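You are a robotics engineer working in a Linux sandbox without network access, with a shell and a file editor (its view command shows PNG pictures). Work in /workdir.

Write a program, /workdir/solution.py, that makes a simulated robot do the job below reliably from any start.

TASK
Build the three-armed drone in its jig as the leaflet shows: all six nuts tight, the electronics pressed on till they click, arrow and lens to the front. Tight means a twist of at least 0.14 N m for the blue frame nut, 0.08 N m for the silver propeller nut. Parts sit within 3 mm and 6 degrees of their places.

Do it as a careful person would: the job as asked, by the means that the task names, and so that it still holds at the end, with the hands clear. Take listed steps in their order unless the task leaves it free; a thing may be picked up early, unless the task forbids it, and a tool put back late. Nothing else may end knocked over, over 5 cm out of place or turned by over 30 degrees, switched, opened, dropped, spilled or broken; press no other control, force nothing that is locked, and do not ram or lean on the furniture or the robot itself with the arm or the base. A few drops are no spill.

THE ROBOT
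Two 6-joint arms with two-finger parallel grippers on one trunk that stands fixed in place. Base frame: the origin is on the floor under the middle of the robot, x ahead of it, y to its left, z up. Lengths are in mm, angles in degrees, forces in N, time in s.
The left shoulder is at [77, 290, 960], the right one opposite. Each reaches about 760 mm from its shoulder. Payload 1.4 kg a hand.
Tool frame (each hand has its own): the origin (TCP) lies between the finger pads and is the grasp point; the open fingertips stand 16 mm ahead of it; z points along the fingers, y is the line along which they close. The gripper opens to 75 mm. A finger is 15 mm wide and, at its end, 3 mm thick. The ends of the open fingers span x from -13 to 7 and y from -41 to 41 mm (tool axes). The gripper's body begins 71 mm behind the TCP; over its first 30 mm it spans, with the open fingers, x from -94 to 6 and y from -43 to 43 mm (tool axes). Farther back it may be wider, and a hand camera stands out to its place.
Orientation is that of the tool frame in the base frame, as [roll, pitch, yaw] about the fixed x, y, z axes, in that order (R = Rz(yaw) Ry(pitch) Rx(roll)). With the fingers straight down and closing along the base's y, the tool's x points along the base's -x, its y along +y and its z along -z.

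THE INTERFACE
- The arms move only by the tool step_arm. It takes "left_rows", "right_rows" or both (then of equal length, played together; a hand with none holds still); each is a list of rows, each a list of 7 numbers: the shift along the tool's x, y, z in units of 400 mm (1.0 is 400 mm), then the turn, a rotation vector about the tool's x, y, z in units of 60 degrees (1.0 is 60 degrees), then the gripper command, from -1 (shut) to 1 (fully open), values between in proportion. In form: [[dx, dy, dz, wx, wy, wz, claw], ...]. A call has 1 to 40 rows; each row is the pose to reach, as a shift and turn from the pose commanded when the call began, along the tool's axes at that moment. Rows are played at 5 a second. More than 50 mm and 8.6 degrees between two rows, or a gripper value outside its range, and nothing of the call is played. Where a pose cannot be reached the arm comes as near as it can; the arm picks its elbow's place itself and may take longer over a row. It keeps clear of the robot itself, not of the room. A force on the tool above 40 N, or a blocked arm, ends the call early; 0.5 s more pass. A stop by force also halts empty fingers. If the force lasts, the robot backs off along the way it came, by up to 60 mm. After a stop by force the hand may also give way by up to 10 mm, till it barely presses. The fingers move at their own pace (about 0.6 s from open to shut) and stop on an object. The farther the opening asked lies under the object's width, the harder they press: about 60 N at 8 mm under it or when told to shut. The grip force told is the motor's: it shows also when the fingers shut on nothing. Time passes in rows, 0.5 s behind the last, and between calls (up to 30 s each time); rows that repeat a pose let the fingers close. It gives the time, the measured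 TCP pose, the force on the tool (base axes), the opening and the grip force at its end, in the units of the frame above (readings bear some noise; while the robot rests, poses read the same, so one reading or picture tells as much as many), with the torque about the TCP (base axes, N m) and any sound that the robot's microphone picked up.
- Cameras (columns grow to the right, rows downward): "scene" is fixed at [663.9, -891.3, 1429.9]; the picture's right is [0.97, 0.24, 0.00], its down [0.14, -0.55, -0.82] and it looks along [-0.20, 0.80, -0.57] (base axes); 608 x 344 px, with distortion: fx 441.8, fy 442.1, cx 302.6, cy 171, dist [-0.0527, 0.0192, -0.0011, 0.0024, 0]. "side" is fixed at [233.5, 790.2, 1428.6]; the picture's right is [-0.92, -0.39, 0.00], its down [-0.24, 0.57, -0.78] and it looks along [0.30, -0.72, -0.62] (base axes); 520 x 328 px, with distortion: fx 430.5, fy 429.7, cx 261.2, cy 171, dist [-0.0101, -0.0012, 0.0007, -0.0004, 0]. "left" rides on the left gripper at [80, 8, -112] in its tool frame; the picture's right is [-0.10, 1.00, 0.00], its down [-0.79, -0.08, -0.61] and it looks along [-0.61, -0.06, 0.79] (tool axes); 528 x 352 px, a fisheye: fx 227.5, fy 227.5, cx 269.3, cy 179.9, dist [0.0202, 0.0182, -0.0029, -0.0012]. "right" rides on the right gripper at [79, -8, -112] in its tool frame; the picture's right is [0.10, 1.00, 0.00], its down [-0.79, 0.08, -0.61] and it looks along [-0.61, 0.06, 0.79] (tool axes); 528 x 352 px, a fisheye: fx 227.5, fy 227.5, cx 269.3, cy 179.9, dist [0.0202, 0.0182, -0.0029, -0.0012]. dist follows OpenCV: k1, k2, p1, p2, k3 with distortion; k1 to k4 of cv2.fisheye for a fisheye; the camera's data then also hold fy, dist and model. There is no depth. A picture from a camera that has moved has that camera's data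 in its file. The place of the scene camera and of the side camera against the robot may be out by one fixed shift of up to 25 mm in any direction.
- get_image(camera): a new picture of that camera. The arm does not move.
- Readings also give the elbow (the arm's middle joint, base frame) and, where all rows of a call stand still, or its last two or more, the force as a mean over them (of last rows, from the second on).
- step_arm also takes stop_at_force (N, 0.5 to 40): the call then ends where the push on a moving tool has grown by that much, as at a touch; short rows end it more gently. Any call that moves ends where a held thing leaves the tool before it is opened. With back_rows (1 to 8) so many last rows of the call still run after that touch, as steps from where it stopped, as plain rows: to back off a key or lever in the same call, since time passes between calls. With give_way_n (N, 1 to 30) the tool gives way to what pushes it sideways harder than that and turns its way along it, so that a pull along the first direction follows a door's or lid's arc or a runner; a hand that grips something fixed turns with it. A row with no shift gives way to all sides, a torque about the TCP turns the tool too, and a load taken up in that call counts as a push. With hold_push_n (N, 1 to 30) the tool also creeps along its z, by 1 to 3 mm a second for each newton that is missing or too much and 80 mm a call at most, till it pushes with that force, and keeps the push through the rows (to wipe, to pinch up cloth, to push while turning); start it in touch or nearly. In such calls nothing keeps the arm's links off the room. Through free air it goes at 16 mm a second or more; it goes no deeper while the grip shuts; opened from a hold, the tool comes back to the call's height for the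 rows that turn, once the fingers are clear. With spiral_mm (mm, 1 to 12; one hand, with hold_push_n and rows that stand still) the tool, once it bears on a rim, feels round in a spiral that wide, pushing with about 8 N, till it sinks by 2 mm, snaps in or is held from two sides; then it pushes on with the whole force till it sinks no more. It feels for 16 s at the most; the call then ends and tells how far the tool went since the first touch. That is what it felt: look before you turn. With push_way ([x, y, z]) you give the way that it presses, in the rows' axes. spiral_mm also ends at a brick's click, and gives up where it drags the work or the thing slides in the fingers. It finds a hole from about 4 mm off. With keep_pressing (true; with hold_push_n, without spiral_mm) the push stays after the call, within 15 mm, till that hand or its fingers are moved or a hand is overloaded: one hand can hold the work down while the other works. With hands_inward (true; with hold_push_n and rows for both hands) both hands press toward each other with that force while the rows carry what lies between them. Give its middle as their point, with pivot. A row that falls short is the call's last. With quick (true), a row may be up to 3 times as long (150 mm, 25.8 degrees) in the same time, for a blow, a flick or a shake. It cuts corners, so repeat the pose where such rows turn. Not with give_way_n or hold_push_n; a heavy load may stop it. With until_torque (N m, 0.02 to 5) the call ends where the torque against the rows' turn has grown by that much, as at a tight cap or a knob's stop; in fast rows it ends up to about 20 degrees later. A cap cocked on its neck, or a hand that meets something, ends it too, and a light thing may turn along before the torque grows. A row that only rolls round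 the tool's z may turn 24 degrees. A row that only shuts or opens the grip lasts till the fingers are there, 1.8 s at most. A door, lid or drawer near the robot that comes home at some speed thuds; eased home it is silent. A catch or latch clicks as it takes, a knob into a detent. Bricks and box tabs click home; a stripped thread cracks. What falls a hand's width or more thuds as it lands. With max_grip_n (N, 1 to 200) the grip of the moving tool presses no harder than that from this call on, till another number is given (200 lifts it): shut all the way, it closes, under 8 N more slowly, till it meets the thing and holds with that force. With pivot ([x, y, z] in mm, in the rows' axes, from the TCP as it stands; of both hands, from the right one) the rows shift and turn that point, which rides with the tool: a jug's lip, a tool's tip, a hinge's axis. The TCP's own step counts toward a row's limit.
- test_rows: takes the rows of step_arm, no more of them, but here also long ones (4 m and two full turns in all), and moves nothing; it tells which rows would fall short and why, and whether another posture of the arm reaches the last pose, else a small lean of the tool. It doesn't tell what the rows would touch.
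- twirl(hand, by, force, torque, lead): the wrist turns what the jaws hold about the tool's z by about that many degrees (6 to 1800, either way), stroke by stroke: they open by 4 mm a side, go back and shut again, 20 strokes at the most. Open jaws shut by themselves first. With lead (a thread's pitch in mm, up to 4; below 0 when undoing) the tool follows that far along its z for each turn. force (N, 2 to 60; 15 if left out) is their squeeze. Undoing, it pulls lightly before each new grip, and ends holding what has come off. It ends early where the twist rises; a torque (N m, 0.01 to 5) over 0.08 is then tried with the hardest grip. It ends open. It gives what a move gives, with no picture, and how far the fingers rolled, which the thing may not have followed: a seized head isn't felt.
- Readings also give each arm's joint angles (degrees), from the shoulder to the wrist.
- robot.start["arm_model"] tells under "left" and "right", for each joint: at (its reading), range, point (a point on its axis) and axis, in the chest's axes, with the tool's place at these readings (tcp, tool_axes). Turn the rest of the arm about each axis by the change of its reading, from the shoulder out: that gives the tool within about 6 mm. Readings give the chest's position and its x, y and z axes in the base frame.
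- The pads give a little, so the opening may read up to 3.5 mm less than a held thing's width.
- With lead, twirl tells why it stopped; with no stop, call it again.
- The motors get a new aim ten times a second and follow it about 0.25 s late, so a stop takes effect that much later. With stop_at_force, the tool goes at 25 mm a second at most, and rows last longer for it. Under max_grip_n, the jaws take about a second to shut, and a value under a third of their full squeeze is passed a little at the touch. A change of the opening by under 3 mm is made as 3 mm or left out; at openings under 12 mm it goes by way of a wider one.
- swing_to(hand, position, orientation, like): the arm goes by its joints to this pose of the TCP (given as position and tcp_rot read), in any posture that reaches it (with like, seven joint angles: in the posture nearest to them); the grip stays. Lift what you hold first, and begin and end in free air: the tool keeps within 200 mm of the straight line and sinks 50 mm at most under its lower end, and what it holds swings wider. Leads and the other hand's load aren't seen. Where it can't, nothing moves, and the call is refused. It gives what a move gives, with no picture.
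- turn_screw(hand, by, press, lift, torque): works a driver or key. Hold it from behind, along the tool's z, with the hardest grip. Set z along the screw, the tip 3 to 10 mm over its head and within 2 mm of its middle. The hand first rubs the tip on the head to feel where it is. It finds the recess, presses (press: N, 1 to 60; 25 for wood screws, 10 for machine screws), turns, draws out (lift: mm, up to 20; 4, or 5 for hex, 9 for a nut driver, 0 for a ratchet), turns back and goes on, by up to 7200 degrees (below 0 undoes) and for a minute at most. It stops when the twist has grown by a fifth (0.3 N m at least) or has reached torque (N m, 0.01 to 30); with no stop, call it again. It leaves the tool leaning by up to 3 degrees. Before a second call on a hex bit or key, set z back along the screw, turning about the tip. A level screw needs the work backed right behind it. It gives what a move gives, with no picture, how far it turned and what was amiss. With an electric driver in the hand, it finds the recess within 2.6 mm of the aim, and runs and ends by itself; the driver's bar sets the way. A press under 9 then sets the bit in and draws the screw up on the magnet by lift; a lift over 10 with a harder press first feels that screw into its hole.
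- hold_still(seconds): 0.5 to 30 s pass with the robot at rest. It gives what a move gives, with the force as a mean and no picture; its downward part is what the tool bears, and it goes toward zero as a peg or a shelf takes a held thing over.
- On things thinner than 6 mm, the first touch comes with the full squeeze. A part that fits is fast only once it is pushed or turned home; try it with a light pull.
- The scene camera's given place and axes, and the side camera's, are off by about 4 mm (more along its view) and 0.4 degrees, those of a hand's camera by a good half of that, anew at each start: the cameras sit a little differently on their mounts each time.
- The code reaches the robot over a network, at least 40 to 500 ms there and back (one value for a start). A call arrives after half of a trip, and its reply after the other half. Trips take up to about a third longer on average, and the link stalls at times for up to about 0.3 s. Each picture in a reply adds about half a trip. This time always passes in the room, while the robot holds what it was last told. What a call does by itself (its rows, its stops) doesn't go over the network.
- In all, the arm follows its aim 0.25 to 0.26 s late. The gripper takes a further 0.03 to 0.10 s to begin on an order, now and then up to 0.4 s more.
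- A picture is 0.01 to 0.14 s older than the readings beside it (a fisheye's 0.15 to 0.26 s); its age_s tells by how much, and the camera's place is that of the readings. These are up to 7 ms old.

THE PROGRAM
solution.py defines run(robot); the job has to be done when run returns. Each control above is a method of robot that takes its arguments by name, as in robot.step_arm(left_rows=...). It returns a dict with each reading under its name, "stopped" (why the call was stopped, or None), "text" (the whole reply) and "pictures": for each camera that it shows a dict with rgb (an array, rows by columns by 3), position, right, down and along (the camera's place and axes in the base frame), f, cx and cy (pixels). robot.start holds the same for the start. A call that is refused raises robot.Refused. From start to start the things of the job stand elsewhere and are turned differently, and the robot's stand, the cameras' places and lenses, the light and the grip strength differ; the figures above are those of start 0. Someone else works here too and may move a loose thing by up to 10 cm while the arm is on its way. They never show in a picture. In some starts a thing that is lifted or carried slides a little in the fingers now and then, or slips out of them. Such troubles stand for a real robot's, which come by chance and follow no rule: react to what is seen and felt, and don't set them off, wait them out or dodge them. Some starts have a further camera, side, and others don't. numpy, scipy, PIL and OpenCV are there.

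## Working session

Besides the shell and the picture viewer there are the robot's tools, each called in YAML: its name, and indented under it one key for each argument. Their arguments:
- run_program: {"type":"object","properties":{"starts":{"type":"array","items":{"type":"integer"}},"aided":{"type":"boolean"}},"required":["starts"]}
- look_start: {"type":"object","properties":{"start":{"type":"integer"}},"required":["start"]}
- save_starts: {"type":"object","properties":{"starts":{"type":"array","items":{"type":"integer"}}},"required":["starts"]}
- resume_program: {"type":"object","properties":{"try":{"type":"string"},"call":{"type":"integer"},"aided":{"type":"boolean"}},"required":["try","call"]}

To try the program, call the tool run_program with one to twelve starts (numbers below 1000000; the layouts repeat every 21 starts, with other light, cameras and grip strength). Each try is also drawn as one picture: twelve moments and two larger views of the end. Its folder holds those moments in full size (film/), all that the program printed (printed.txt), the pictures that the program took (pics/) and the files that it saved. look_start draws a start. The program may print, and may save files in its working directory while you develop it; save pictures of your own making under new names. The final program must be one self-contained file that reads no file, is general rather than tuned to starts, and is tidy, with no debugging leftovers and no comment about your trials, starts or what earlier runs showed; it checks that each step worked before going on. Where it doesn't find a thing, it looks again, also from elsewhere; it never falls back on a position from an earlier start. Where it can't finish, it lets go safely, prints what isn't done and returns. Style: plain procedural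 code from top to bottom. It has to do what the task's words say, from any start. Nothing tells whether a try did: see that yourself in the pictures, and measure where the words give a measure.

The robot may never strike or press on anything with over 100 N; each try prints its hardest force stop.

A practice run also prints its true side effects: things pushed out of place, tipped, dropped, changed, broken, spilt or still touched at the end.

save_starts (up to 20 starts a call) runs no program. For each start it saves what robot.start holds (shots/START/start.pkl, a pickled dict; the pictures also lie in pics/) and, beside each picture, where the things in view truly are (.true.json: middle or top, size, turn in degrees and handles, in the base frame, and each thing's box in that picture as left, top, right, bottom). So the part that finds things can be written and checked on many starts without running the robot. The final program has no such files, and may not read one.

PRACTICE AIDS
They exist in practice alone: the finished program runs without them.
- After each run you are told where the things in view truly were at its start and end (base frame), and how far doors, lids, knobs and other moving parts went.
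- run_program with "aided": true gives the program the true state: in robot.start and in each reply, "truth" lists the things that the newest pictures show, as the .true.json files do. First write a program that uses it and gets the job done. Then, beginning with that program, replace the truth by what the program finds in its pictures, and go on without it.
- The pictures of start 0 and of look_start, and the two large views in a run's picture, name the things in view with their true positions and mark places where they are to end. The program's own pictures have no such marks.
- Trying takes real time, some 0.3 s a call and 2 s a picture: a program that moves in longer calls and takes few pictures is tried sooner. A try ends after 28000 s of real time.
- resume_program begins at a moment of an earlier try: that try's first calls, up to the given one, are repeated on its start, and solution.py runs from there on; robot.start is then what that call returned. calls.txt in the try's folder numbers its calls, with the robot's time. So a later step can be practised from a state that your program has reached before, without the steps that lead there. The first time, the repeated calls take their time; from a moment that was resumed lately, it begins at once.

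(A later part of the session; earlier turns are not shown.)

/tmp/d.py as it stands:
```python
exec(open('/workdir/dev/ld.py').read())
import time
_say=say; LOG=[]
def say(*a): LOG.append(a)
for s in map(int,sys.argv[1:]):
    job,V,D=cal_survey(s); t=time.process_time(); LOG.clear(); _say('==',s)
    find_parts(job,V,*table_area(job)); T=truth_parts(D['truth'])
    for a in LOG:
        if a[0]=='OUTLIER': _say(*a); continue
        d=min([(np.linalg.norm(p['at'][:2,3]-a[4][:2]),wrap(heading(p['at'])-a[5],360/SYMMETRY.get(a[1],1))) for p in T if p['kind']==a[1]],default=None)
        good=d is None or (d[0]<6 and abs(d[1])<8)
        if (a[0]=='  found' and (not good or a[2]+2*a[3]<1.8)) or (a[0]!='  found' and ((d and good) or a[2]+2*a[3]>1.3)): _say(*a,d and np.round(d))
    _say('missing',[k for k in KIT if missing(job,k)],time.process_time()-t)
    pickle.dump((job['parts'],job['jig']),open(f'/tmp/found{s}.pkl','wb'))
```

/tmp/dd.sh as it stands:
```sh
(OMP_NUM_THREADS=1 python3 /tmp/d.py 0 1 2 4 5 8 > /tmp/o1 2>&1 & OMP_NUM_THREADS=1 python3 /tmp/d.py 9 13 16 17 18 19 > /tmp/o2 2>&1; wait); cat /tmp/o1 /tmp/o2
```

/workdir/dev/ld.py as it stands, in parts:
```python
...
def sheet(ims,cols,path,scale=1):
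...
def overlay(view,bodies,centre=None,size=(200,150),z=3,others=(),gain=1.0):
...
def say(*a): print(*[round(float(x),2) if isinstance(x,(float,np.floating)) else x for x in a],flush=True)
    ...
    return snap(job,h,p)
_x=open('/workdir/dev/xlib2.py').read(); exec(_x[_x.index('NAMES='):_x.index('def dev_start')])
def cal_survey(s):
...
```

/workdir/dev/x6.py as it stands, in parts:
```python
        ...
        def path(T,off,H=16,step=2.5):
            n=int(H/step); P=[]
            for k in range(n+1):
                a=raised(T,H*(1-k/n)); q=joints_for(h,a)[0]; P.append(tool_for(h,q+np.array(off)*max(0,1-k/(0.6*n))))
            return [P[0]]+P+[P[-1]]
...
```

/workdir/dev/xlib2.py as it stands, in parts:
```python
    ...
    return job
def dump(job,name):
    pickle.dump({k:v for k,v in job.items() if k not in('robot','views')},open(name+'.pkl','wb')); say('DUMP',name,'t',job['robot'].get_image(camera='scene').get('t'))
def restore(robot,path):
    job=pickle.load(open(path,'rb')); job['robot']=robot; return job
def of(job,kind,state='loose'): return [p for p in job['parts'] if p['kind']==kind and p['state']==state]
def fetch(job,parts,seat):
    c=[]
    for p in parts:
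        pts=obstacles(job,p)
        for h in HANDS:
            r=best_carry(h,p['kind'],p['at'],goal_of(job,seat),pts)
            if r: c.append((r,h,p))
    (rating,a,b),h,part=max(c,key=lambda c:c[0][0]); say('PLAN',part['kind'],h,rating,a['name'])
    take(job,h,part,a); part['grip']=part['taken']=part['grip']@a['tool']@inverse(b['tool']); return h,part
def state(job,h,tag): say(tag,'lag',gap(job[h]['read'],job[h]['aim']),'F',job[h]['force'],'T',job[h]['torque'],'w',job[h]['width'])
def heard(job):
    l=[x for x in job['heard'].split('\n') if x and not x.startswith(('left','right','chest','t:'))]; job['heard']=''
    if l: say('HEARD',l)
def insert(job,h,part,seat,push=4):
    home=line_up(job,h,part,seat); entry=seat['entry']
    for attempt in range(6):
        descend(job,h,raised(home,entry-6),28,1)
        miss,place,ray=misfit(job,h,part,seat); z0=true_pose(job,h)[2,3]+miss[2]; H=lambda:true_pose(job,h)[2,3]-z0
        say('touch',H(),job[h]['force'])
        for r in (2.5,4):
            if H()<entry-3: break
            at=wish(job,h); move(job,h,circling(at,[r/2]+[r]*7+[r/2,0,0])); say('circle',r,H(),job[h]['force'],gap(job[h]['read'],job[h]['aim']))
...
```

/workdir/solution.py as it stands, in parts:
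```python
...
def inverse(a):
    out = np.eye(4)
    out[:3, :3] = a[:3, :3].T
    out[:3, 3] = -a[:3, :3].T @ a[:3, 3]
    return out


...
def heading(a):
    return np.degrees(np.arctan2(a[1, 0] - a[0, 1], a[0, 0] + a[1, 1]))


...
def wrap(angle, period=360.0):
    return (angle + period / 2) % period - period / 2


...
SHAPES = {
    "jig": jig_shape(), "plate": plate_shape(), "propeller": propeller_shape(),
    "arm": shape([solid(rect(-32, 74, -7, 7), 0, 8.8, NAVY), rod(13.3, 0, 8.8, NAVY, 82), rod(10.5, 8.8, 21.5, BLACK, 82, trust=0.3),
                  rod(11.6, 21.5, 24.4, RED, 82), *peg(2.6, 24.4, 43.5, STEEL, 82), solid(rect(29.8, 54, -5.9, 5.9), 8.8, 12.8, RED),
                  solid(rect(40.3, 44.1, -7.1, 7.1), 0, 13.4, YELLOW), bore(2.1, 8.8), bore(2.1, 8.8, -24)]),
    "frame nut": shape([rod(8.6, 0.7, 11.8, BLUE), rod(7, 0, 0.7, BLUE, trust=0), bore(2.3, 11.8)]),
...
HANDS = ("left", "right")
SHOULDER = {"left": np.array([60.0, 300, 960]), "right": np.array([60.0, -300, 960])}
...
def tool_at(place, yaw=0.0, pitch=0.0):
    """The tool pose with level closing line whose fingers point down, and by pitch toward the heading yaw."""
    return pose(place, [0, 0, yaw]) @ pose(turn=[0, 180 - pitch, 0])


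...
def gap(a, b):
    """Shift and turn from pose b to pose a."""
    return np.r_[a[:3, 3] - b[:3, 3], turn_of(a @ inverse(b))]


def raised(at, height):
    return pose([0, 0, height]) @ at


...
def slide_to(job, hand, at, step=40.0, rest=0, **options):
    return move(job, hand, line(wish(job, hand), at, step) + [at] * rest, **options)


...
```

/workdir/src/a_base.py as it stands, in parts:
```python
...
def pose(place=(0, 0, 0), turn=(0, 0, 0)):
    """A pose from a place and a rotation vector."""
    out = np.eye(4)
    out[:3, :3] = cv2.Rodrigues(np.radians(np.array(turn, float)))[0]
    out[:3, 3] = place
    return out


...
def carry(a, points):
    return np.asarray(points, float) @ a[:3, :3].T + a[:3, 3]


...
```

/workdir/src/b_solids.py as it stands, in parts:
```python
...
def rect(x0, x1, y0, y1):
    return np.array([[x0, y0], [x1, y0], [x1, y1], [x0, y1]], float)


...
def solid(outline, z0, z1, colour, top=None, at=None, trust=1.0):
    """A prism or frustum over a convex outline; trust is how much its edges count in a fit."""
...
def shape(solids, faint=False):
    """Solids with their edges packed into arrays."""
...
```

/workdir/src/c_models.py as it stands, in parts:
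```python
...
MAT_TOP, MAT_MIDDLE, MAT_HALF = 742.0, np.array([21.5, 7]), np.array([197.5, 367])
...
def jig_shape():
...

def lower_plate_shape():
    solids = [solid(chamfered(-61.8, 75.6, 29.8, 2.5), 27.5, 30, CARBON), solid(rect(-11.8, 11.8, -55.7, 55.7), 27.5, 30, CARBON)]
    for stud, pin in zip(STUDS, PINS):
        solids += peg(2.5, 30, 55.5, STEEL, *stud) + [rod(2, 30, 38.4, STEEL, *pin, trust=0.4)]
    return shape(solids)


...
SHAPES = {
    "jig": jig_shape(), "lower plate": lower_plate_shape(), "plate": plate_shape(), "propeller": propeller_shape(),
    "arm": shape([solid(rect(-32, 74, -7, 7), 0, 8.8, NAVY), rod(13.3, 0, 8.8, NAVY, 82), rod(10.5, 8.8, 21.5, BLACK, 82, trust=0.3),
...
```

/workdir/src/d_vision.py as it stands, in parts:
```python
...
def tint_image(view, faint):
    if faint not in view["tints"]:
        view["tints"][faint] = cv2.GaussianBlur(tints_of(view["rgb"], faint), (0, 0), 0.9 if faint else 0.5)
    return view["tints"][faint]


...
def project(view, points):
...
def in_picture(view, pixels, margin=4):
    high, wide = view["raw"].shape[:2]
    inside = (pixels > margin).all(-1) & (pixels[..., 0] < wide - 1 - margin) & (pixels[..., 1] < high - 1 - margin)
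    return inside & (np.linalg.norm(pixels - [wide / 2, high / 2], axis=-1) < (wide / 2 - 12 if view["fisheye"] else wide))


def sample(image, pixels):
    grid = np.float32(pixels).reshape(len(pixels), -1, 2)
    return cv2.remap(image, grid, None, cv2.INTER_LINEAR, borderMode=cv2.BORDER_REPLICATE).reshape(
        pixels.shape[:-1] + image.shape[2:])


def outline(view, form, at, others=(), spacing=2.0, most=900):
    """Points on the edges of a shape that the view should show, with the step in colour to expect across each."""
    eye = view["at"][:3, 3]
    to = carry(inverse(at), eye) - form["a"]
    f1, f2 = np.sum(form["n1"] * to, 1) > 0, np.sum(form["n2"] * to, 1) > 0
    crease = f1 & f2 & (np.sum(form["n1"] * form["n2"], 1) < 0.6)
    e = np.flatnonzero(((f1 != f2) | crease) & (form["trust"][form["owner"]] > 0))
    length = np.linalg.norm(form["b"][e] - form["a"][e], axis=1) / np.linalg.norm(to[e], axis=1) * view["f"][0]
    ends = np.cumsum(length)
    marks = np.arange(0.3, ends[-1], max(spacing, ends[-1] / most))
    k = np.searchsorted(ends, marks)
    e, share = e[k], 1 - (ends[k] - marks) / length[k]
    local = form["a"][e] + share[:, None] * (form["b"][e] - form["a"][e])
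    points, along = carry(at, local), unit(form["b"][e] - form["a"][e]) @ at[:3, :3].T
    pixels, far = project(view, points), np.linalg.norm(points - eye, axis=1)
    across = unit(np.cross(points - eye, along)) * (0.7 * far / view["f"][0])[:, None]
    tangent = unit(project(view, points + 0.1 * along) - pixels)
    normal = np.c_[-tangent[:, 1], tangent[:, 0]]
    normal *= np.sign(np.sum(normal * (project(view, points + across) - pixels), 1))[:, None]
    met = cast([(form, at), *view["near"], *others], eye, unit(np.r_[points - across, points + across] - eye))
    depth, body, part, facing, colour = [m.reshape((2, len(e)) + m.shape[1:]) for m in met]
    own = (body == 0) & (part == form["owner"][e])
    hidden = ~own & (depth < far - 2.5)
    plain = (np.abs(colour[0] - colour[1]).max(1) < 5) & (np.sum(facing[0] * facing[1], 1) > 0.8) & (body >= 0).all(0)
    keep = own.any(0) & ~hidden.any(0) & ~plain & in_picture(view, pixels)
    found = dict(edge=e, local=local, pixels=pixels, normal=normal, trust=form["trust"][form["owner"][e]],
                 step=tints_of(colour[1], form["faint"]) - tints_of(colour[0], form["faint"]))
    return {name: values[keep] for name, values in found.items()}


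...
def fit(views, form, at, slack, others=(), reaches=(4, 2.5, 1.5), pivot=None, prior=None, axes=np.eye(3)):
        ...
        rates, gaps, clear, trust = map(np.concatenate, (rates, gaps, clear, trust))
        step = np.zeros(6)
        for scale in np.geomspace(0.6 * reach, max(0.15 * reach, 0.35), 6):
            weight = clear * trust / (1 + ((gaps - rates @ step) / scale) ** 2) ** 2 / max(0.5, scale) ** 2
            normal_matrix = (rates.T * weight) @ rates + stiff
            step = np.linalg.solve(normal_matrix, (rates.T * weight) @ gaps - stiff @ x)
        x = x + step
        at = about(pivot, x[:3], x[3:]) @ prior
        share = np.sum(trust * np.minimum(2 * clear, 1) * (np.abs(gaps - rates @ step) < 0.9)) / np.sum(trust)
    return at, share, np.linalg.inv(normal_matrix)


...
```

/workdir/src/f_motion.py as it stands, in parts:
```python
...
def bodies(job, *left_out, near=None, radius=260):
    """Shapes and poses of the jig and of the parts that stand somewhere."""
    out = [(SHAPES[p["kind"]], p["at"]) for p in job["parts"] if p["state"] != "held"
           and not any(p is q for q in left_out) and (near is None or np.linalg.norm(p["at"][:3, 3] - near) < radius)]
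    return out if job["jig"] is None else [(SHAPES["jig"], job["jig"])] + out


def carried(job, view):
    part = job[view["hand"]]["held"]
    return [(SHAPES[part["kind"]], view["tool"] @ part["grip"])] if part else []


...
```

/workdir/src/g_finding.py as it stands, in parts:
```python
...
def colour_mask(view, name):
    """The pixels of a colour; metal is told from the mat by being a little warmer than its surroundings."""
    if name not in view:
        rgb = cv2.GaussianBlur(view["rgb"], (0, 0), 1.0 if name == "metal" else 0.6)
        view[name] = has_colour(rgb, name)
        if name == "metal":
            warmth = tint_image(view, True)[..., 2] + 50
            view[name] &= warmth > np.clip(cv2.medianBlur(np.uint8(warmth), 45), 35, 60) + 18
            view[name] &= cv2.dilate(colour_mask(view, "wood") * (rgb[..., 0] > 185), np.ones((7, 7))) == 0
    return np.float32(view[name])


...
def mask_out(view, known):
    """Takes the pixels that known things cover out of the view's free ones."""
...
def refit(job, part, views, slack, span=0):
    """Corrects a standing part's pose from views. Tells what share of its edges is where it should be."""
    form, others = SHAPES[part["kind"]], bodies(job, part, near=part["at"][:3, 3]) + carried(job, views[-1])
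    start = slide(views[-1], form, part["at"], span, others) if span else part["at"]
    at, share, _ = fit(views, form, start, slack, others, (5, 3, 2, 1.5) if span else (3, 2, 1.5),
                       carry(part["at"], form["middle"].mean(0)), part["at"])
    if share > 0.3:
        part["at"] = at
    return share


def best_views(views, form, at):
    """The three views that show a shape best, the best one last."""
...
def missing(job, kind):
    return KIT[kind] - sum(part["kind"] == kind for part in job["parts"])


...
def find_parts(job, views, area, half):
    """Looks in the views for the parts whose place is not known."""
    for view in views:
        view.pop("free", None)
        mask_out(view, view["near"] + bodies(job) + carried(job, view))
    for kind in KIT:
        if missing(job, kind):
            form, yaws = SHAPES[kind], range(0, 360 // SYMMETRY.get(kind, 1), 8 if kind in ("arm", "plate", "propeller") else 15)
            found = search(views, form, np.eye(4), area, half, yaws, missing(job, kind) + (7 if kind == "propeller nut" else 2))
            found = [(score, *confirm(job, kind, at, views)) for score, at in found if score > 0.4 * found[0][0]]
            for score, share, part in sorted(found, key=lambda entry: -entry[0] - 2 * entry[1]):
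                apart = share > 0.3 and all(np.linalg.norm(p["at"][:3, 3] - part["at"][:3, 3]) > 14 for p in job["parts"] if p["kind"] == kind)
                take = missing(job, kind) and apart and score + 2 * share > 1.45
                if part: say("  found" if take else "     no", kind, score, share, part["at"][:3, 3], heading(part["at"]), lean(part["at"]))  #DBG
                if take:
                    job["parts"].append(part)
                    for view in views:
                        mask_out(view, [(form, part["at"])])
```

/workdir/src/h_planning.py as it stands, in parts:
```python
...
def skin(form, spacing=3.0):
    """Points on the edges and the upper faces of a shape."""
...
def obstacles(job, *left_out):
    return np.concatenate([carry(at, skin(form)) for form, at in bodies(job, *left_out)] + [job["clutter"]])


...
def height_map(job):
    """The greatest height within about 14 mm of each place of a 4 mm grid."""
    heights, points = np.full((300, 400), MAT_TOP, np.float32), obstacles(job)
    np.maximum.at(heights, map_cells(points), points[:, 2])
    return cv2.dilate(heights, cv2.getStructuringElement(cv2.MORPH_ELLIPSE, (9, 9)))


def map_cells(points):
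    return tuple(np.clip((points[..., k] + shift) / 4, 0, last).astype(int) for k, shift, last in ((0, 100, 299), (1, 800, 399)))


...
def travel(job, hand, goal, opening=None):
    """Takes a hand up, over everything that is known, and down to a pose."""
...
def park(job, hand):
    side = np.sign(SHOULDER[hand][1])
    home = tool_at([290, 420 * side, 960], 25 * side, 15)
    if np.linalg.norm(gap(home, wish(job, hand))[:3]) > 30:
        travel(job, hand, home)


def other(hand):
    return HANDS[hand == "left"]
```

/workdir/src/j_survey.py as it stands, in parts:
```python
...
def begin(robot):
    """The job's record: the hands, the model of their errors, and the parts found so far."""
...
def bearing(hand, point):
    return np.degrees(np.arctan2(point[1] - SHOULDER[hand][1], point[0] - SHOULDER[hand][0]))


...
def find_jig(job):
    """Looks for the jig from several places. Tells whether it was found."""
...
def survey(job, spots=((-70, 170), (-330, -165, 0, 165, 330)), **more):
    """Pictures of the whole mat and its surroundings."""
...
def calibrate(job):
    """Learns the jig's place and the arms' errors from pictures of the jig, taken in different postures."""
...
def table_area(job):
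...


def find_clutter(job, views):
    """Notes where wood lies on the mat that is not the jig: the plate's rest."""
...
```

View /workdir/start0/pics/000_scene.png

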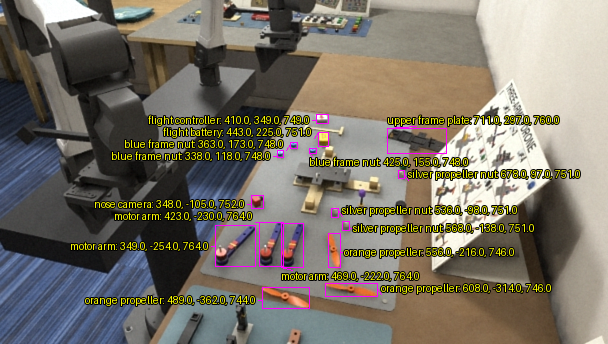

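```bash
cd /workdir; cat dev/x12.py; sh /tmp/dd.sh
```

```text
def run(robot):
    robot=Timed(robot); job=restore(robot,'/workdir/dev/turned.pkl'); h='right'; g=np.array([475.5,-19,794.]); job[h]['held']=None
    c=np.array([475.7,-19,786.5]); snap(job,h)
    T=lambda yaw,pitch,z=0: tool_at(c+[0,0,7+z],yaw,pitch)@pose([-1-3*np.sin(np.radians(pitch)),0,4-16])
    pitch=12; y0,y1=130,-60
    move(job,h,[T(y,pitch) for y in np.linspace(80,y0,7)])
    for k in range(12):
        n=(13,11,9)[min(k//3,2)]
        A=[T(y,pitch) for y in np.linspace(y0,y1,n)]
        t=robot.last['t']
        move(job,h,[0]+A[1:],quick=True,max_grip_n=12); state(job,h,'stroke %d t %.1f'%(k,robot.last['t']-t)); heard(job); truth(job,'blue',g)
        move(job,h,[28]+A[::-1][1:],quick=True); state(job,h,'   back t %.1f'%(robot.last['t']-t))
        if k==7: dump(job,'near')
    for grip in (20,30,45,200):
        A=[T(y,pitch) for y in np.linspace(y0,y0-60,13)]
        move(job,h,[0,0],max_grip_n=grip); state(job,h,'grip %d'%grip)
        for i in range(0,12,3):
            move(job,h,A[i+1:i+4]); state(job,h,'  turn'); heard(job); truth(job,'blue',g)
        move(job,h,[28]+A[::-2][1:])
    robot.report()
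== 0
  found propeller nut 0.7 0.48 [ 569.1  -137.85  742.02] -0.17 0.08 [1. 6.]
  found propeller nut 0.7 0.44 [535.78 -97.54 742.06] -0.11 0.16 [1. 6.]
     no propeller nut 0.67 0.39 [373.87 308.79 741.99] 0.29 0.1 [371.  -5.]
     no propeller nut 0.62 0.41 [371.64 272.8  741.99] 0.82 0.07 [353.  -6.]
     no propeller nut 0.51 0.38 [677.67  97.59 742.07] 0.29 0.15 [ 1. -5.]
missing ['propeller nut'] 6.0
== 1
  found propeller nut 0.72 0.48 [579.83 -59.14 742.07] 0.33 0.15 [ 1. -5.]
  found propeller nut 0.68 0.43 [773.18 128.7  742.47] 0.01 0.09 [163.   6.]
  found propeller nut 0.68 0.42 [ 607.58 -101.53  742.07] -0.26 0.08 [ 1. -6.]
     no propeller nut 0.65 0.39 [766.79 104.09 742.49] -1.13 0.09 [141.   7.]
missing [] 5.88
== 2
  found propeller nut 0.7 0.49 [547.09 -62.93 742.  ] 0.04 0.21 [ 1. -4.]
  found propeller nut 0.7 0.47 [586.21 -24.77 742.16] 2.22 0.11 [0. 4.]
  found propeller nut 0.63 0.48 [ 611.1  -114.71  742.07] 0.47 0.11 [ 1. -2.]
missing [] 5.42
== 4
  found propeller nut 0.68 0.46 [ 598.88 -130.7   742.02] -0.05 0.17 [1. 0.]
     no propeller nut 0.62 0.48 [766.61  66.56 742.62] 0.35 0.1 [258.  -0.]
     no propeller nut 0.5 0.42 [759.26 102.97 742.43] 0.7 0.05 [283.  -1.]
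missing [] 5.97
== 5
  found propeller nut 0.65 0.53 [576.73 -60.7  742.05] -1.91 0.15 [ 1. -5.]
  found propeller nut 0.46 0.6 [660.43  48.91 742.31] -0.02 0.25 [ 1. -6.]
  found propeller nut 0.67 0.41 [ 574.14 -104.73  742.05] 0.07 0.03 [0. 3.]
     no propeller nut 0.52 0.47 [480.67 267.93 741.92] -1.13 0.11 [284.  -5.]
     no propeller nut 0.52 0.39 [481.98 309.17 742.02] -0.23 0.02 [316.  -6.]
missing [] 6.02
== 8
  found plate 0.71 0.45 [269.66 430.49 737.27] -140.07 6.43 [   2. -179.]
  found camera 0.44 0.5 [260.56 123.65 742.06] 178.29 0.27 [   5. -175.]
  found propeller nut 0.61 0.43 [596.49 134.04 742.09] 43.58 0.04 [ 2. -1.]
  found propeller nut 0.59 0.44 [523.92  23.66 742.06] 44.29 0.16 [3. 2.]
     no propeller nut 0.63 0.35 [200.37 270.37 741.98] 46.08 0.15 [405.  -0.]
     no propeller nut 0.46 0.42 [579.85  -9.26 742.07] 44.14 0.08 [2. 4.]
missing ['frame nut', 'propeller nut'] 6.32
== 9
     no plate 0.61 0.46 [441.89 233.36 744.39] 0.02 2.84 [ 7. -0.]
  found propeller nut 0.62 0.5 [ 620.84 -130.97  742.09] 0.84 0.1 [1. 3.]
  found propeller nut 0.65 0.46 [ 589.25 -170.55  742.01] -0.81 0.19 [2. 1.]
  found propeller nut 0.71 0.42 [ 552.09 -141.81  742.04] 2.16 0.05 [1. 2.]
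     no propeller nut 0.6 0.43 [772.25 130.43 742.3 ] 1.16 0.09 [303.   3.]
missing [] 6.57
== 13
  found propeller nut 0.64 0.52 [ 648.44 -125.72  742.25] -1.85 0.05 [2. 3.]
  found propeller nut 0.74 0.46 [768.36  84.96 742.39] 0.45 0.15 [240.   1.]
     no propeller nut 0.64 0.49 [ 589.67 -264.37  742.03] 0.65 0.11 [ 1. -2.]
     no propeller nut 0.59 0.37 [772.25  46.16 742.52] 0.96 0.13 [210.   0.]
missing [] 5.54
== 16
  found plate 0.56 0.57 [368.74 328.21 752.17] 62.59 5.97 [ 1. -1.]
  found propeller nut 0.75 0.49 [ 556.75 -103.31  742.02] -0.17 0.15 [ 0. -4.]
     no propeller nut 0.53 0.38 [681.18   3.23 742.09] -0.23 0.03 [ 1. -4.]
missing ['propeller nut'] 5.72
== 17
  found propeller nut 0.69 0.55 [644.66   9.39 742.02] 0.41 0.13 [1. 5.]
  found propeller nut 0.73 0.53 [587.22 -16.93 742.13] 3.1 0.06 [0. 7.]
     no propeller nut 0.71 0.36 [509.16 -89.1  742.  ] 0.06 0.0 [2. 7.]
missing ['propeller nut'] 5.98
== 18
  found propeller nut 0.77 0.47 [550.42 366.68 742.  ] 44.54 0.12 [ 1. -3.]
     no propeller nut 0.76 0.31 [274.61 640.17 742.06] 44.45 0.01 [285.   6.]
missing ['antenna'] 5.98
== 19
     no plate 0.67 0.74 [476.5  358.84 749.55] 82.08 4.1 [ 2. -0.]
  found propeller nut 0.71 0.47 [548.07 -89.95 742.04] 0.23 0.08 [ 3. -2.]
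  found propeller nut 0.71 0.37 [768.67 166.55 742.42] -0.44 0.07 [166.  -3.]
     no propeller nut 0.49 0.34 [678.75  25.59 741.99] -0.33 0.09 [ 3. -3.]
     no propeller nut 0.48 0.32 [663.15 -54.53 742.2 ] 0.53 0.01 [ 4. -6.]
missing ['propeller nut'] 6.65
```

```bash
cd /workdir; cat > /tmp/n1.py <<'E'
exec(open('/workdir/dev/ld.py').read())
ims=[]
for s,pts in ((0,[(569.1,-137.85),(677.67,97.59),(373.87,308.79)]),(4,[(598.88,-130.7),(766.6,66.5)]),(5,[(574.14,-104.73),(480.67,267.93)]),(8,[(579.85,-9.26),(200.37,270.37)]),(17,[(509.16,-89.1)]),(18,[(274.61,640.17)]),(19,[(663.15,-54.53)])):
    job,V,D=cal_survey(s)
    for v in V: mask_out(v,v['near']+bodies(job))
    for p in pts:
        at=pose([*p,742]); v=best_views(V,SHAPES['propeller nut'],at)[-1]
        a=overlay(v,[],at[:3,3]+[0,0,8],(50,50),4)
        w=dict(v); t=tint_image(v,True)[...,2]; w['rgb']=np.dstack([t*2+60]*3)
        b=overlay(w,[(SHAPES['propeller nut'],at)],at[:3,3]+[0,0,8],(50,50),4)
        ims.append(np.hstack([a,b]))
sheet(ims,3,'/tmp/n1.png')
E
python3 /tmp/n1.py
```

```text
(no output)
```

View /tmp/n1.png

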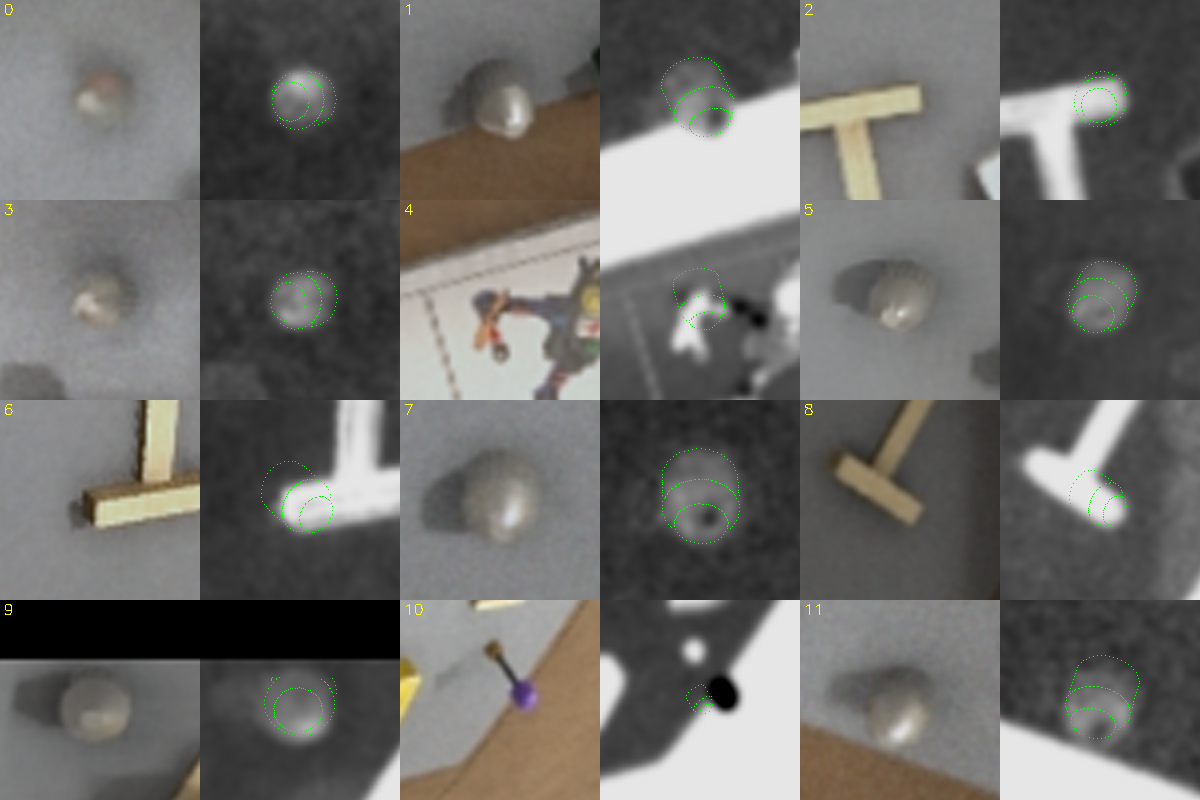

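```bash
cd /workdir; python3 - <<'E'
import re
p='src/d_vision.py'; s=open(p).read()
s=s.replace('''    plain = (np.abs(colour[0] - colour[1]).max(1) < 5) & (np.sum(facing[0] * facing[1], 1) > 0.8) & (body >= 0).all(0)
''','''    plain = (np.abs(colour[0] - colour[1]).max(1) < 5) & (np.sum(facing[0] * facing[1], 1) > 0.8) & (body >= 0).all(0)
    plain |= form["faint"] & (body == 0).all(0)
''')
s=s.replace("(np.abs(gaps - rates @ step) < 0.9))","(np.abs(gaps - rates @ step) < 0.9 + 0.4 * form[\"faint\"]))")
open(p,'w').write(s)
p='src/g_finding.py'; s=open(p).read()
a=s.index("            warmth = tint_image(view, True)[..., 2] + 50"); b=s.index("    return np.float32(view[name])")
s=s[:a]+'''            warmth = tint_image(view, True)[..., 2]
            view[name] &= warmth > np.clip(cv2.medianBlur(np.uint8(warmth + 50), 45), 35, 60) - 34.0
            view[name] &= cv2.dilate(warmth, np.ones((3, 3))) < 75
'''+s[b:]
open(p,'w').write(s)
E
sed -i 's/a\[2\]+2\*a\[3\]<1.8))/a[2]+2*a[3]<1.8 or a[1]=="propeller nut"))/' /tmp/d.py; sh /tmp/dd.sh
```

```text
== 0
  found propeller nut 0.73 0.84 [536.14 -97.91 742.06] 0.49 0.03 [0. 6.]
  found propeller nut 0.7 0.84 [ 569.08 -137.87  742.03] -0.48 0.05 [1. 6.]
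  found propeller nut 0.54 0.54 [678.27  97.84 742.25] 0.65 0.06 [ 1. -6.]
     no propeller nut 0.37 0.55 [373.6  308.79 742.02] 0.59 0.1 [371.  -6.]
missing [] 6.03
== 1
  found propeller nut 0.75 0.87 [580.37 -59.77 742.05] 0.72 0.13 [ 2. -6.]
  found propeller nut 0.72 0.85 [ 607.79 -101.44  742.07] -0.2 0.1 [ 0. -6.]
  found propeller nut 0.36 0.67 [ 757.49 -147.85  741.93] 0.14 0.06 [157.  -6.]
     no propeller nut 0.37 0.48 [658.65  -1.96 742.  ] -0.11 0.0 [11.  6.]
missing [] 6.0
== 2
  found propeller nut 0.72 0.94 [546.91 -63.1  742.  ] -0.77 0.19 [ 1. -3.]
  found propeller nut 0.65 0.92 [ 611.06 -114.6   742.07] 0.33 0.13 [ 1. -2.]
  found propeller nut 0.73 0.87 [586.41 -25.01 742.14] -0.41 0.04 [0. 6.]
     no propeller nut 0.35 0.52 [373.15 309.2  742.  ] 1.23 0.01 [396.   5.]
missing [] 5.7
== 4
  found propeller nut 0.71 0.92 [ 599.09 -130.58  742.04] 0.24 0.16 [ 1. -0.]
  found propeller nut 0.76 0.82 [ 575.4  -214.35  742.01] 0.52 0.19 [ 2. -2.]
  found propeller nut 0.76 0.82 [ 541.63 -165.71  742.04] -0.44 0.06 [ 1. -6.]
missing [] 6.19
== 5
  found propeller nut 0.68 0.95 [576.69 -60.62 742.04] -2.02 0.13 [ 1. -5.]
  found propeller nut 0.48 0.94 [660.65  48.78 742.28] 1.04 0.05 [ 0. -7.]
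  found propeller nut 0.7 0.83 [ 574.12 -104.93  742.07] -0.55 0.05 [0. 4.]
     no propeller nut 0.45 0.45 [487.67 308.34 742.07] -0.63 0.06 [312.  -5.]
missing [] 5.56
== 8
  found plate 0.71 0.45 [269.66 430.49 737.27] -140.07 6.43 [   2. -179.]
  found camera 0.44 0.5 [260.56 123.65 742.06] 178.29 0.27 [   5. -175.]
  found propeller nut 0.62 0.83 [596.48 133.62 742.11] 45.44 0.01 [ 2. -2.]
  found propeller nut 0.62 0.82 [523.67  23.71 742.02] 43.39 0.15 [2. 3.]
  found propeller nut 0.49 0.81 [580.02  -9.2  742.02] 44.53 0.09 [2. 3.]
     no propeller nut 0.26 0.53 [199.92 270.41 742.  ] 46.05 0.03 [405.  -0.]
missing ['frame nut'] 6.02
== 9
     no plate 0.61 0.46 [441.89 233.36 744.39] 0.02 2.84 [ 7. -0.]
  found propeller nut 0.69 0.91 [ 589.4  -170.54  742.02] -0.66 0.17 [2. 1.]
  found propeller nut 0.65 0.92 [ 620.56 -130.96  742.09] 0.24 0.15 [1. 4.]
  found propeller nut 0.74 0.84 [ 553.05 -141.85  742.01] 1.11 0.11 [1. 3.]
missing [] 6.75
== 13
  found propeller nut 0.75 0.98 [ 612.58 -141.83  742.05] 0.06 0.02 [1. 5.]
  found propeller nut 0.67 0.92 [ 589.65 -264.73  742.01] 0.55 0.11 [ 2. -2.]
  found propeller nut 0.66 0.91 [ 648.47 -125.82  742.25] -1.53 0.04 [2. 3.]
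missing [] 6.06
== 16
  found plate 0.56 0.57 [368.74 328.21 752.17] 62.59 5.97 [ 1. -1.]
  found propeller nut 0.79 0.95 [575.85 -30.02 742.04] 0.33 0.08 [0. 7.]
  found propeller nut 0.77 0.87 [ 557.22 -103.2   741.98] 0.81 0.11 [ 0. -5.]
     no propeller nut 0.48 0.47 [680.9    3.38 742.18] 0.23 0.03 [ 1. -4.]
     no propeller nut 0.38 0.47 [482.38 307.17 741.97] -0.27 0.01 [350.   7.]
missing ['propeller nut'] 6.21
== 17
  found propeller nut 0.71 0.94 [644.76   9.41 741.99] 0.29 0.06 [1. 5.]
  found propeller nut 0.75 0.85 [587.59 -16.88 742.09] 0.84 0.13 [ 1. -6.]
  found propeller nut 0.76 0.74 [510.88 -88.94 742.01] -0.81 0.02 [ 0. -7.]
missing [] 6.03
== 18
  found propeller nut 0.87 0.97 [564.15 452.67 742.04] 44.72 0.1 [2. 5.]
  found propeller nut 0.88 0.95 [475.72 435.05 742.12] 46.93 0.11 [3. 3.]
  found propeller nut 0.81 0.83 [550.62 366.19 742.  ] 44.64 0.18 [ 0. -3.]
     no propeller nut 0.54 0.39 [258.85 490.78 741.99] 44.64 0.03 [221.   5.]
missing ['antenna'] 5.52
== 19
     no plate 0.67 0.74 [476.5  358.84 749.55] 82.08 4.1 [ 2. -0.]
  found propeller nut 0.74 0.81 [550.08 -90.13 742.03] -0.38 0.08 [ 1. -2.]
     no propeller nut 0.52 0.37 [662.41 -54.5  742.24] 0.42 0.01 [ 5. -5.]
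     no propeller nut 0.43 0.31 [678.54  25.51 742.13] 0.36 0.04 [ 3. -3.]
missing ['propeller nut'] 6.26
```

```bash
cd /workdir; cat > /tmp/n2.py <<'E'
exec(open('/workdir/dev/ld.py').read())
for s in (0,1,2,4,5,8,9,13,16,17,18,19):
    job,V,D=cal_survey(s); C=[]
    for v in V:
        P=carry(job['jig'],[[235,y,-3] for y in range(-300,300,20)]); px=project(v,P); ok=in_picture(v,px)
        if ok.any(): C.append(sample(v['rgb'],px[ok]))
    print(s,np.median(np.concatenate(C),0))
E
python3 /tmp/n2.py
```

```text
0 [102.81  82.1   61.33]
1 [102.02  82.18  61.59]
2 [111.1   86.8   62.95]
4 [104.76  82.32  60.03]
5 [106.05  82.56  59.54]
8 [96.21 77.3  57.89]
9 [111.27  86.91  63.19]
13 [104.31  81.97  60.64]
16 [104.97  83.42  61.35]
17 [109.73  85.3   62.23]
18 [109.86  89.01  67.49]
19 [110.02  86.48  64.19]
```

```bash
cd /workdir; python3 - <<'E'
p='src/c_models.py'; s=open(p).read()
s=s.replace('''def lower_plate_shape():''','''def table_shape():
    """The table top as it shows round the mat."""
    (x0, y0), (x1, y1) = MAT_MIDDLE - MAT_HALF, MAT_MIDDLE + MAT_HALF
    return shape([solid(side, -4, -3, (106, 84, 62), trust=0) for side in (
        rect(x0 - 90, x0, y0, y1), rect(x1, x1 + 90, y0, y1), rect(x0 - 90, x1 + 90, y0 - 90, y0), rect(x0 - 90, x1 + 90, y1, y1 + 90))])


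def lower_plate_shape():''')
s=s.replace('''    "jig": jig_shape(), "lower plate"''','''    "jig": jig_shape(), "table": table_shape(), "lower plate"''')
open(p,'w').write(s)
p='src/g_finding.py'; s=open(p).read()
s=s.replace('''    form, others = SHAPES[part["kind"]], bodies(job, part, near=part["at"][:3, 3]) + carried(job, views[-1])
''','''    form = SHAPES[part["kind"]]
    others = bodies(job, part, near=part["at"][:3, 3]) + carried(job, views[-1]) + [(SHAPES["table"], job["jig"])]
''')
s=s.replace("score + 2 * share > 1.45","score + 2 * share > 1.45 + 0.35 * form[\"faint\"]")
open(p,'w').write(s)
E
sed -i 's/ or a\[1\]=="propeller nut"))/ or (a[1]=="propeller nut" and a[2]+2*a[3]<2.2)))/' /tmp/d.py; sh /tmp/dd.sh
```

```text
== 0
  found propeller nut 0.54 0.72 [677.19  97.35 742.2 ] -0.32 0.07 [ 1. -5.]
     no propeller nut 0.37 0.55 [373.6  308.79 742.02] 0.59 0.1 [371.  -6.]
missing [] 6.37
== 1
     no propeller nut 0.37 0.62 [658.65  -1.96 742.  ] -0.11 0.0 [11.  6.]
missing ['propeller nut'] 6.15
== 2
     no propeller nut 0.35 0.52 [373.15 309.2  742.  ] 1.23 0.01 [396.   5.]
missing [] 6.65
== 4
  found GPS 0.68 0.55 [705.08 -79.78 741.8 ] 2.39 0.3 None
missing [] 6.75
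== 5
     no propeller nut 0.45 0.45 [487.67 308.34 742.07] -0.63 0.06 [312.  -5.]
missing [] 6.48
== 8
  found plate 0.71 0.48 [269.69 430.45 737.35] -140.06 6.53 [   2. -179.]
  found camera 0.44 0.5 [260.56 123.65 742.06] 178.29 0.27 [   5. -175.]
  found propeller nut 0.49 0.81 [580.02  -9.2  742.02] 44.53 0.09 [2. 3.]
     no propeller nut 0.26 0.53 [199.92 270.41 742.  ] 46.05 0.03 [405.  -0.]
missing ['frame nut'] 6.52
== 9
     no plate 0.61 0.46 [441.89 233.36 744.39] 0.02 2.84 [ 7. -0.]
missing [] 6.82
== 13
missing [] 6.1
== 16
  found plate 0.56 0.58 [368.73 328.2  752.19] 62.58 5.94 [ 1. -1.]
  found propeller nut 0.48 0.84 [680.56   3.62 742.14] -0.23 0.11 [ 1. -4.]
     no propeller nut 0.38 0.47 [482.38 307.17 741.97] -0.27 0.01 [350.   7.]
missing [] 7.06
== 17
missing [] 6.9
== 18
     no propeller nut 0.54 0.39 [258.85 490.78 741.99] 44.64 0.03 [221.   5.]
missing ['antenna'] 5.97
== 19
     no plate 0.67 0.74 [476.64 358.83 749.33] 82.08 4.11 [ 2. -0.]
  found propeller nut 0.43 0.69 [677.15  25.84 742.1 ] 0.8 0.04 [ 5. -4.]
     no propeller nut 0.52 0.44 [662.75 -54.47 742.25] 0.22 0.04 [ 5. -5.]
missing ['propeller nut'] 6.72
```

```bash
cd /workdir; cat > mk.sh <<'E'
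#!/bin/bash
cd /workdir; cat src/*.py dev/xlib2.py "$@" > solution.py
E
python3 - <<'E'
p='src/h_planning.py'; s=open(p).read()
s=s.replace('''    return np.concatenate([carry(at, skin(form)) for form, at in bodies(job, *left_out)] + [job["clutter"]])''','''    return np.concatenate([job["clutter"]] + [carry(at, skin(form)) for form, at in bodies(job, *left_out)])''')
open(p,'w').write(s)
p='dev/xlib2.py'; s=open(p).read()
a=s.index('def dev_start')
s=s[:a]+'''def dump(job,name):
    n=job['robot'].n
    pickle.dump({k:v for k,v in job.items() if k not in('robot','views')},open('%s_%d.pkl'%(name,n),'wb')); say('DUMP',name,n,'t',job['robot'].last.get('t'))
def restore(robot,path):
    job=pickle.load(open(path,'rb')); job['robot']=robot; robot.n=int(path[:-4].split('_')[-1]); return job
def of(job,kind,state='loose'): return [p for p in job['parts'] if p['kind']==kind and p['state']==state]
def state(job,h,tag): say(tag,'lag',gap(job[h]['read'],job[h]['aim']),'F',job[h]['force'],'T',job[h]['torque'],'w',job[h]['width'])
class Timed:
    def __init__(s,r): s.r=r; s.t={}; s.start=s.last=r.start; s.Refused=r.Refused; s.t0=time.time(); s.truth=r.start.get('truth'); s.n=0; s.pics=0
    def __getattr__(s,n):
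        def f(**k):
            t=time.time(); s.n+=1; r=getattr(s.r,n)(**k); e=s.t.setdefault(n,[0,0]); e[0]+=1; e[1]+=time.time()-t
            if 't' in r: s.last=r
            s.truth=r.get('truth') or s.truth
            if n=='get_image': s.pics+=1
            else:
                l=[x for x in r['text'].split('\\n') if x and not x.startswith(('left_','right_','chest','t:','truth'))]
                if l: say('HEARD',s.n,r.get('t'),l)
            return r
        return f
    def report(s): say('TIME',time.time()-s.t0,'cpu',time.process_time(),'sim',s.last.get('t'),{k:(a,round(b)) for k,(a,b) in s.t.items()})
def truth(job,near,name=''):
    T=[t for t in getattr(job['robot'],'truth',None) or [] if name in t['name']]
    if T: t=min(T,key=lambda t:np.linalg.norm(np.array(t['centre'])-near)); say('   TRUTH',t['name'],carry(inverse(job['jig']),t['centre']),t.get('size'),wrap(t.get('yaw',0)-heading(job['jig'])),{k:v for k,v in t.items() if k not in('box','name','centre','size','yaw')})
'''
open(p,'w').write(s)
p='dev/ld.py'; s=open(p).read()
s=s.replace("_x.index('def dev_start')","_x.index('def dump')")
open(p,'w').write(s)
E
cat > dev/x15.py <<'E'
def run(robot):
    robot=Timed(robot); job=begin(robot); say(find_jig(job)); V=calibrate(job); say('jig',job['jig'][:3,3],heading(job['jig']),len(V)); V+=survey(job)
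    find_parts(job,V,*table_area(job)); find_clutter(job,V); say('missing',[k for k in KIT if missing(job,k)],len(job['clutter']))
    dump(job,'survey'); robot.report()
    H=height_map(job); H=cv2.dilate(H,np.ones((15,15))); L=[]
    for h in HANDS:
        park(job,other(h))
        for r,pitch,tw in ((400,0,40),(600,35,0),(480,15,-30)):
            C=[SHOULDER[h]*[1,1,0]+[r*np.cos(a),r*np.sin(a),742] for a in np.radians(np.arange(-50,50,2))]
            C=[c for c in C if H[map_cells(c)]<743 and (np.abs(carry(inverse(job['jig']),c)[:2]-MAT_MIDDLE)<MAT_HALF-10).all()]
            if not C: continue
            c=C[len(C)//2]; T=tool_at(c,bearing(h,c)+tw,pitch)@pose([-7,0,-16]); travel(job,h,raised(T,20),0)
            for d in (5,-5,-15,-25,-35,-25,-10,5):
                slide_to(job,h,raised(T,d),5,2); a=job[h]; L.append((h,d,a['read'],a['aim'],a['force'],a['torque'])); state(job,h,'%s %d %d'%(h,pitch,d))
    pickle.dump(L,open('press.pkl','wb'))
E
./mk.sh dev/x15.py
```

```text
(no output)
```

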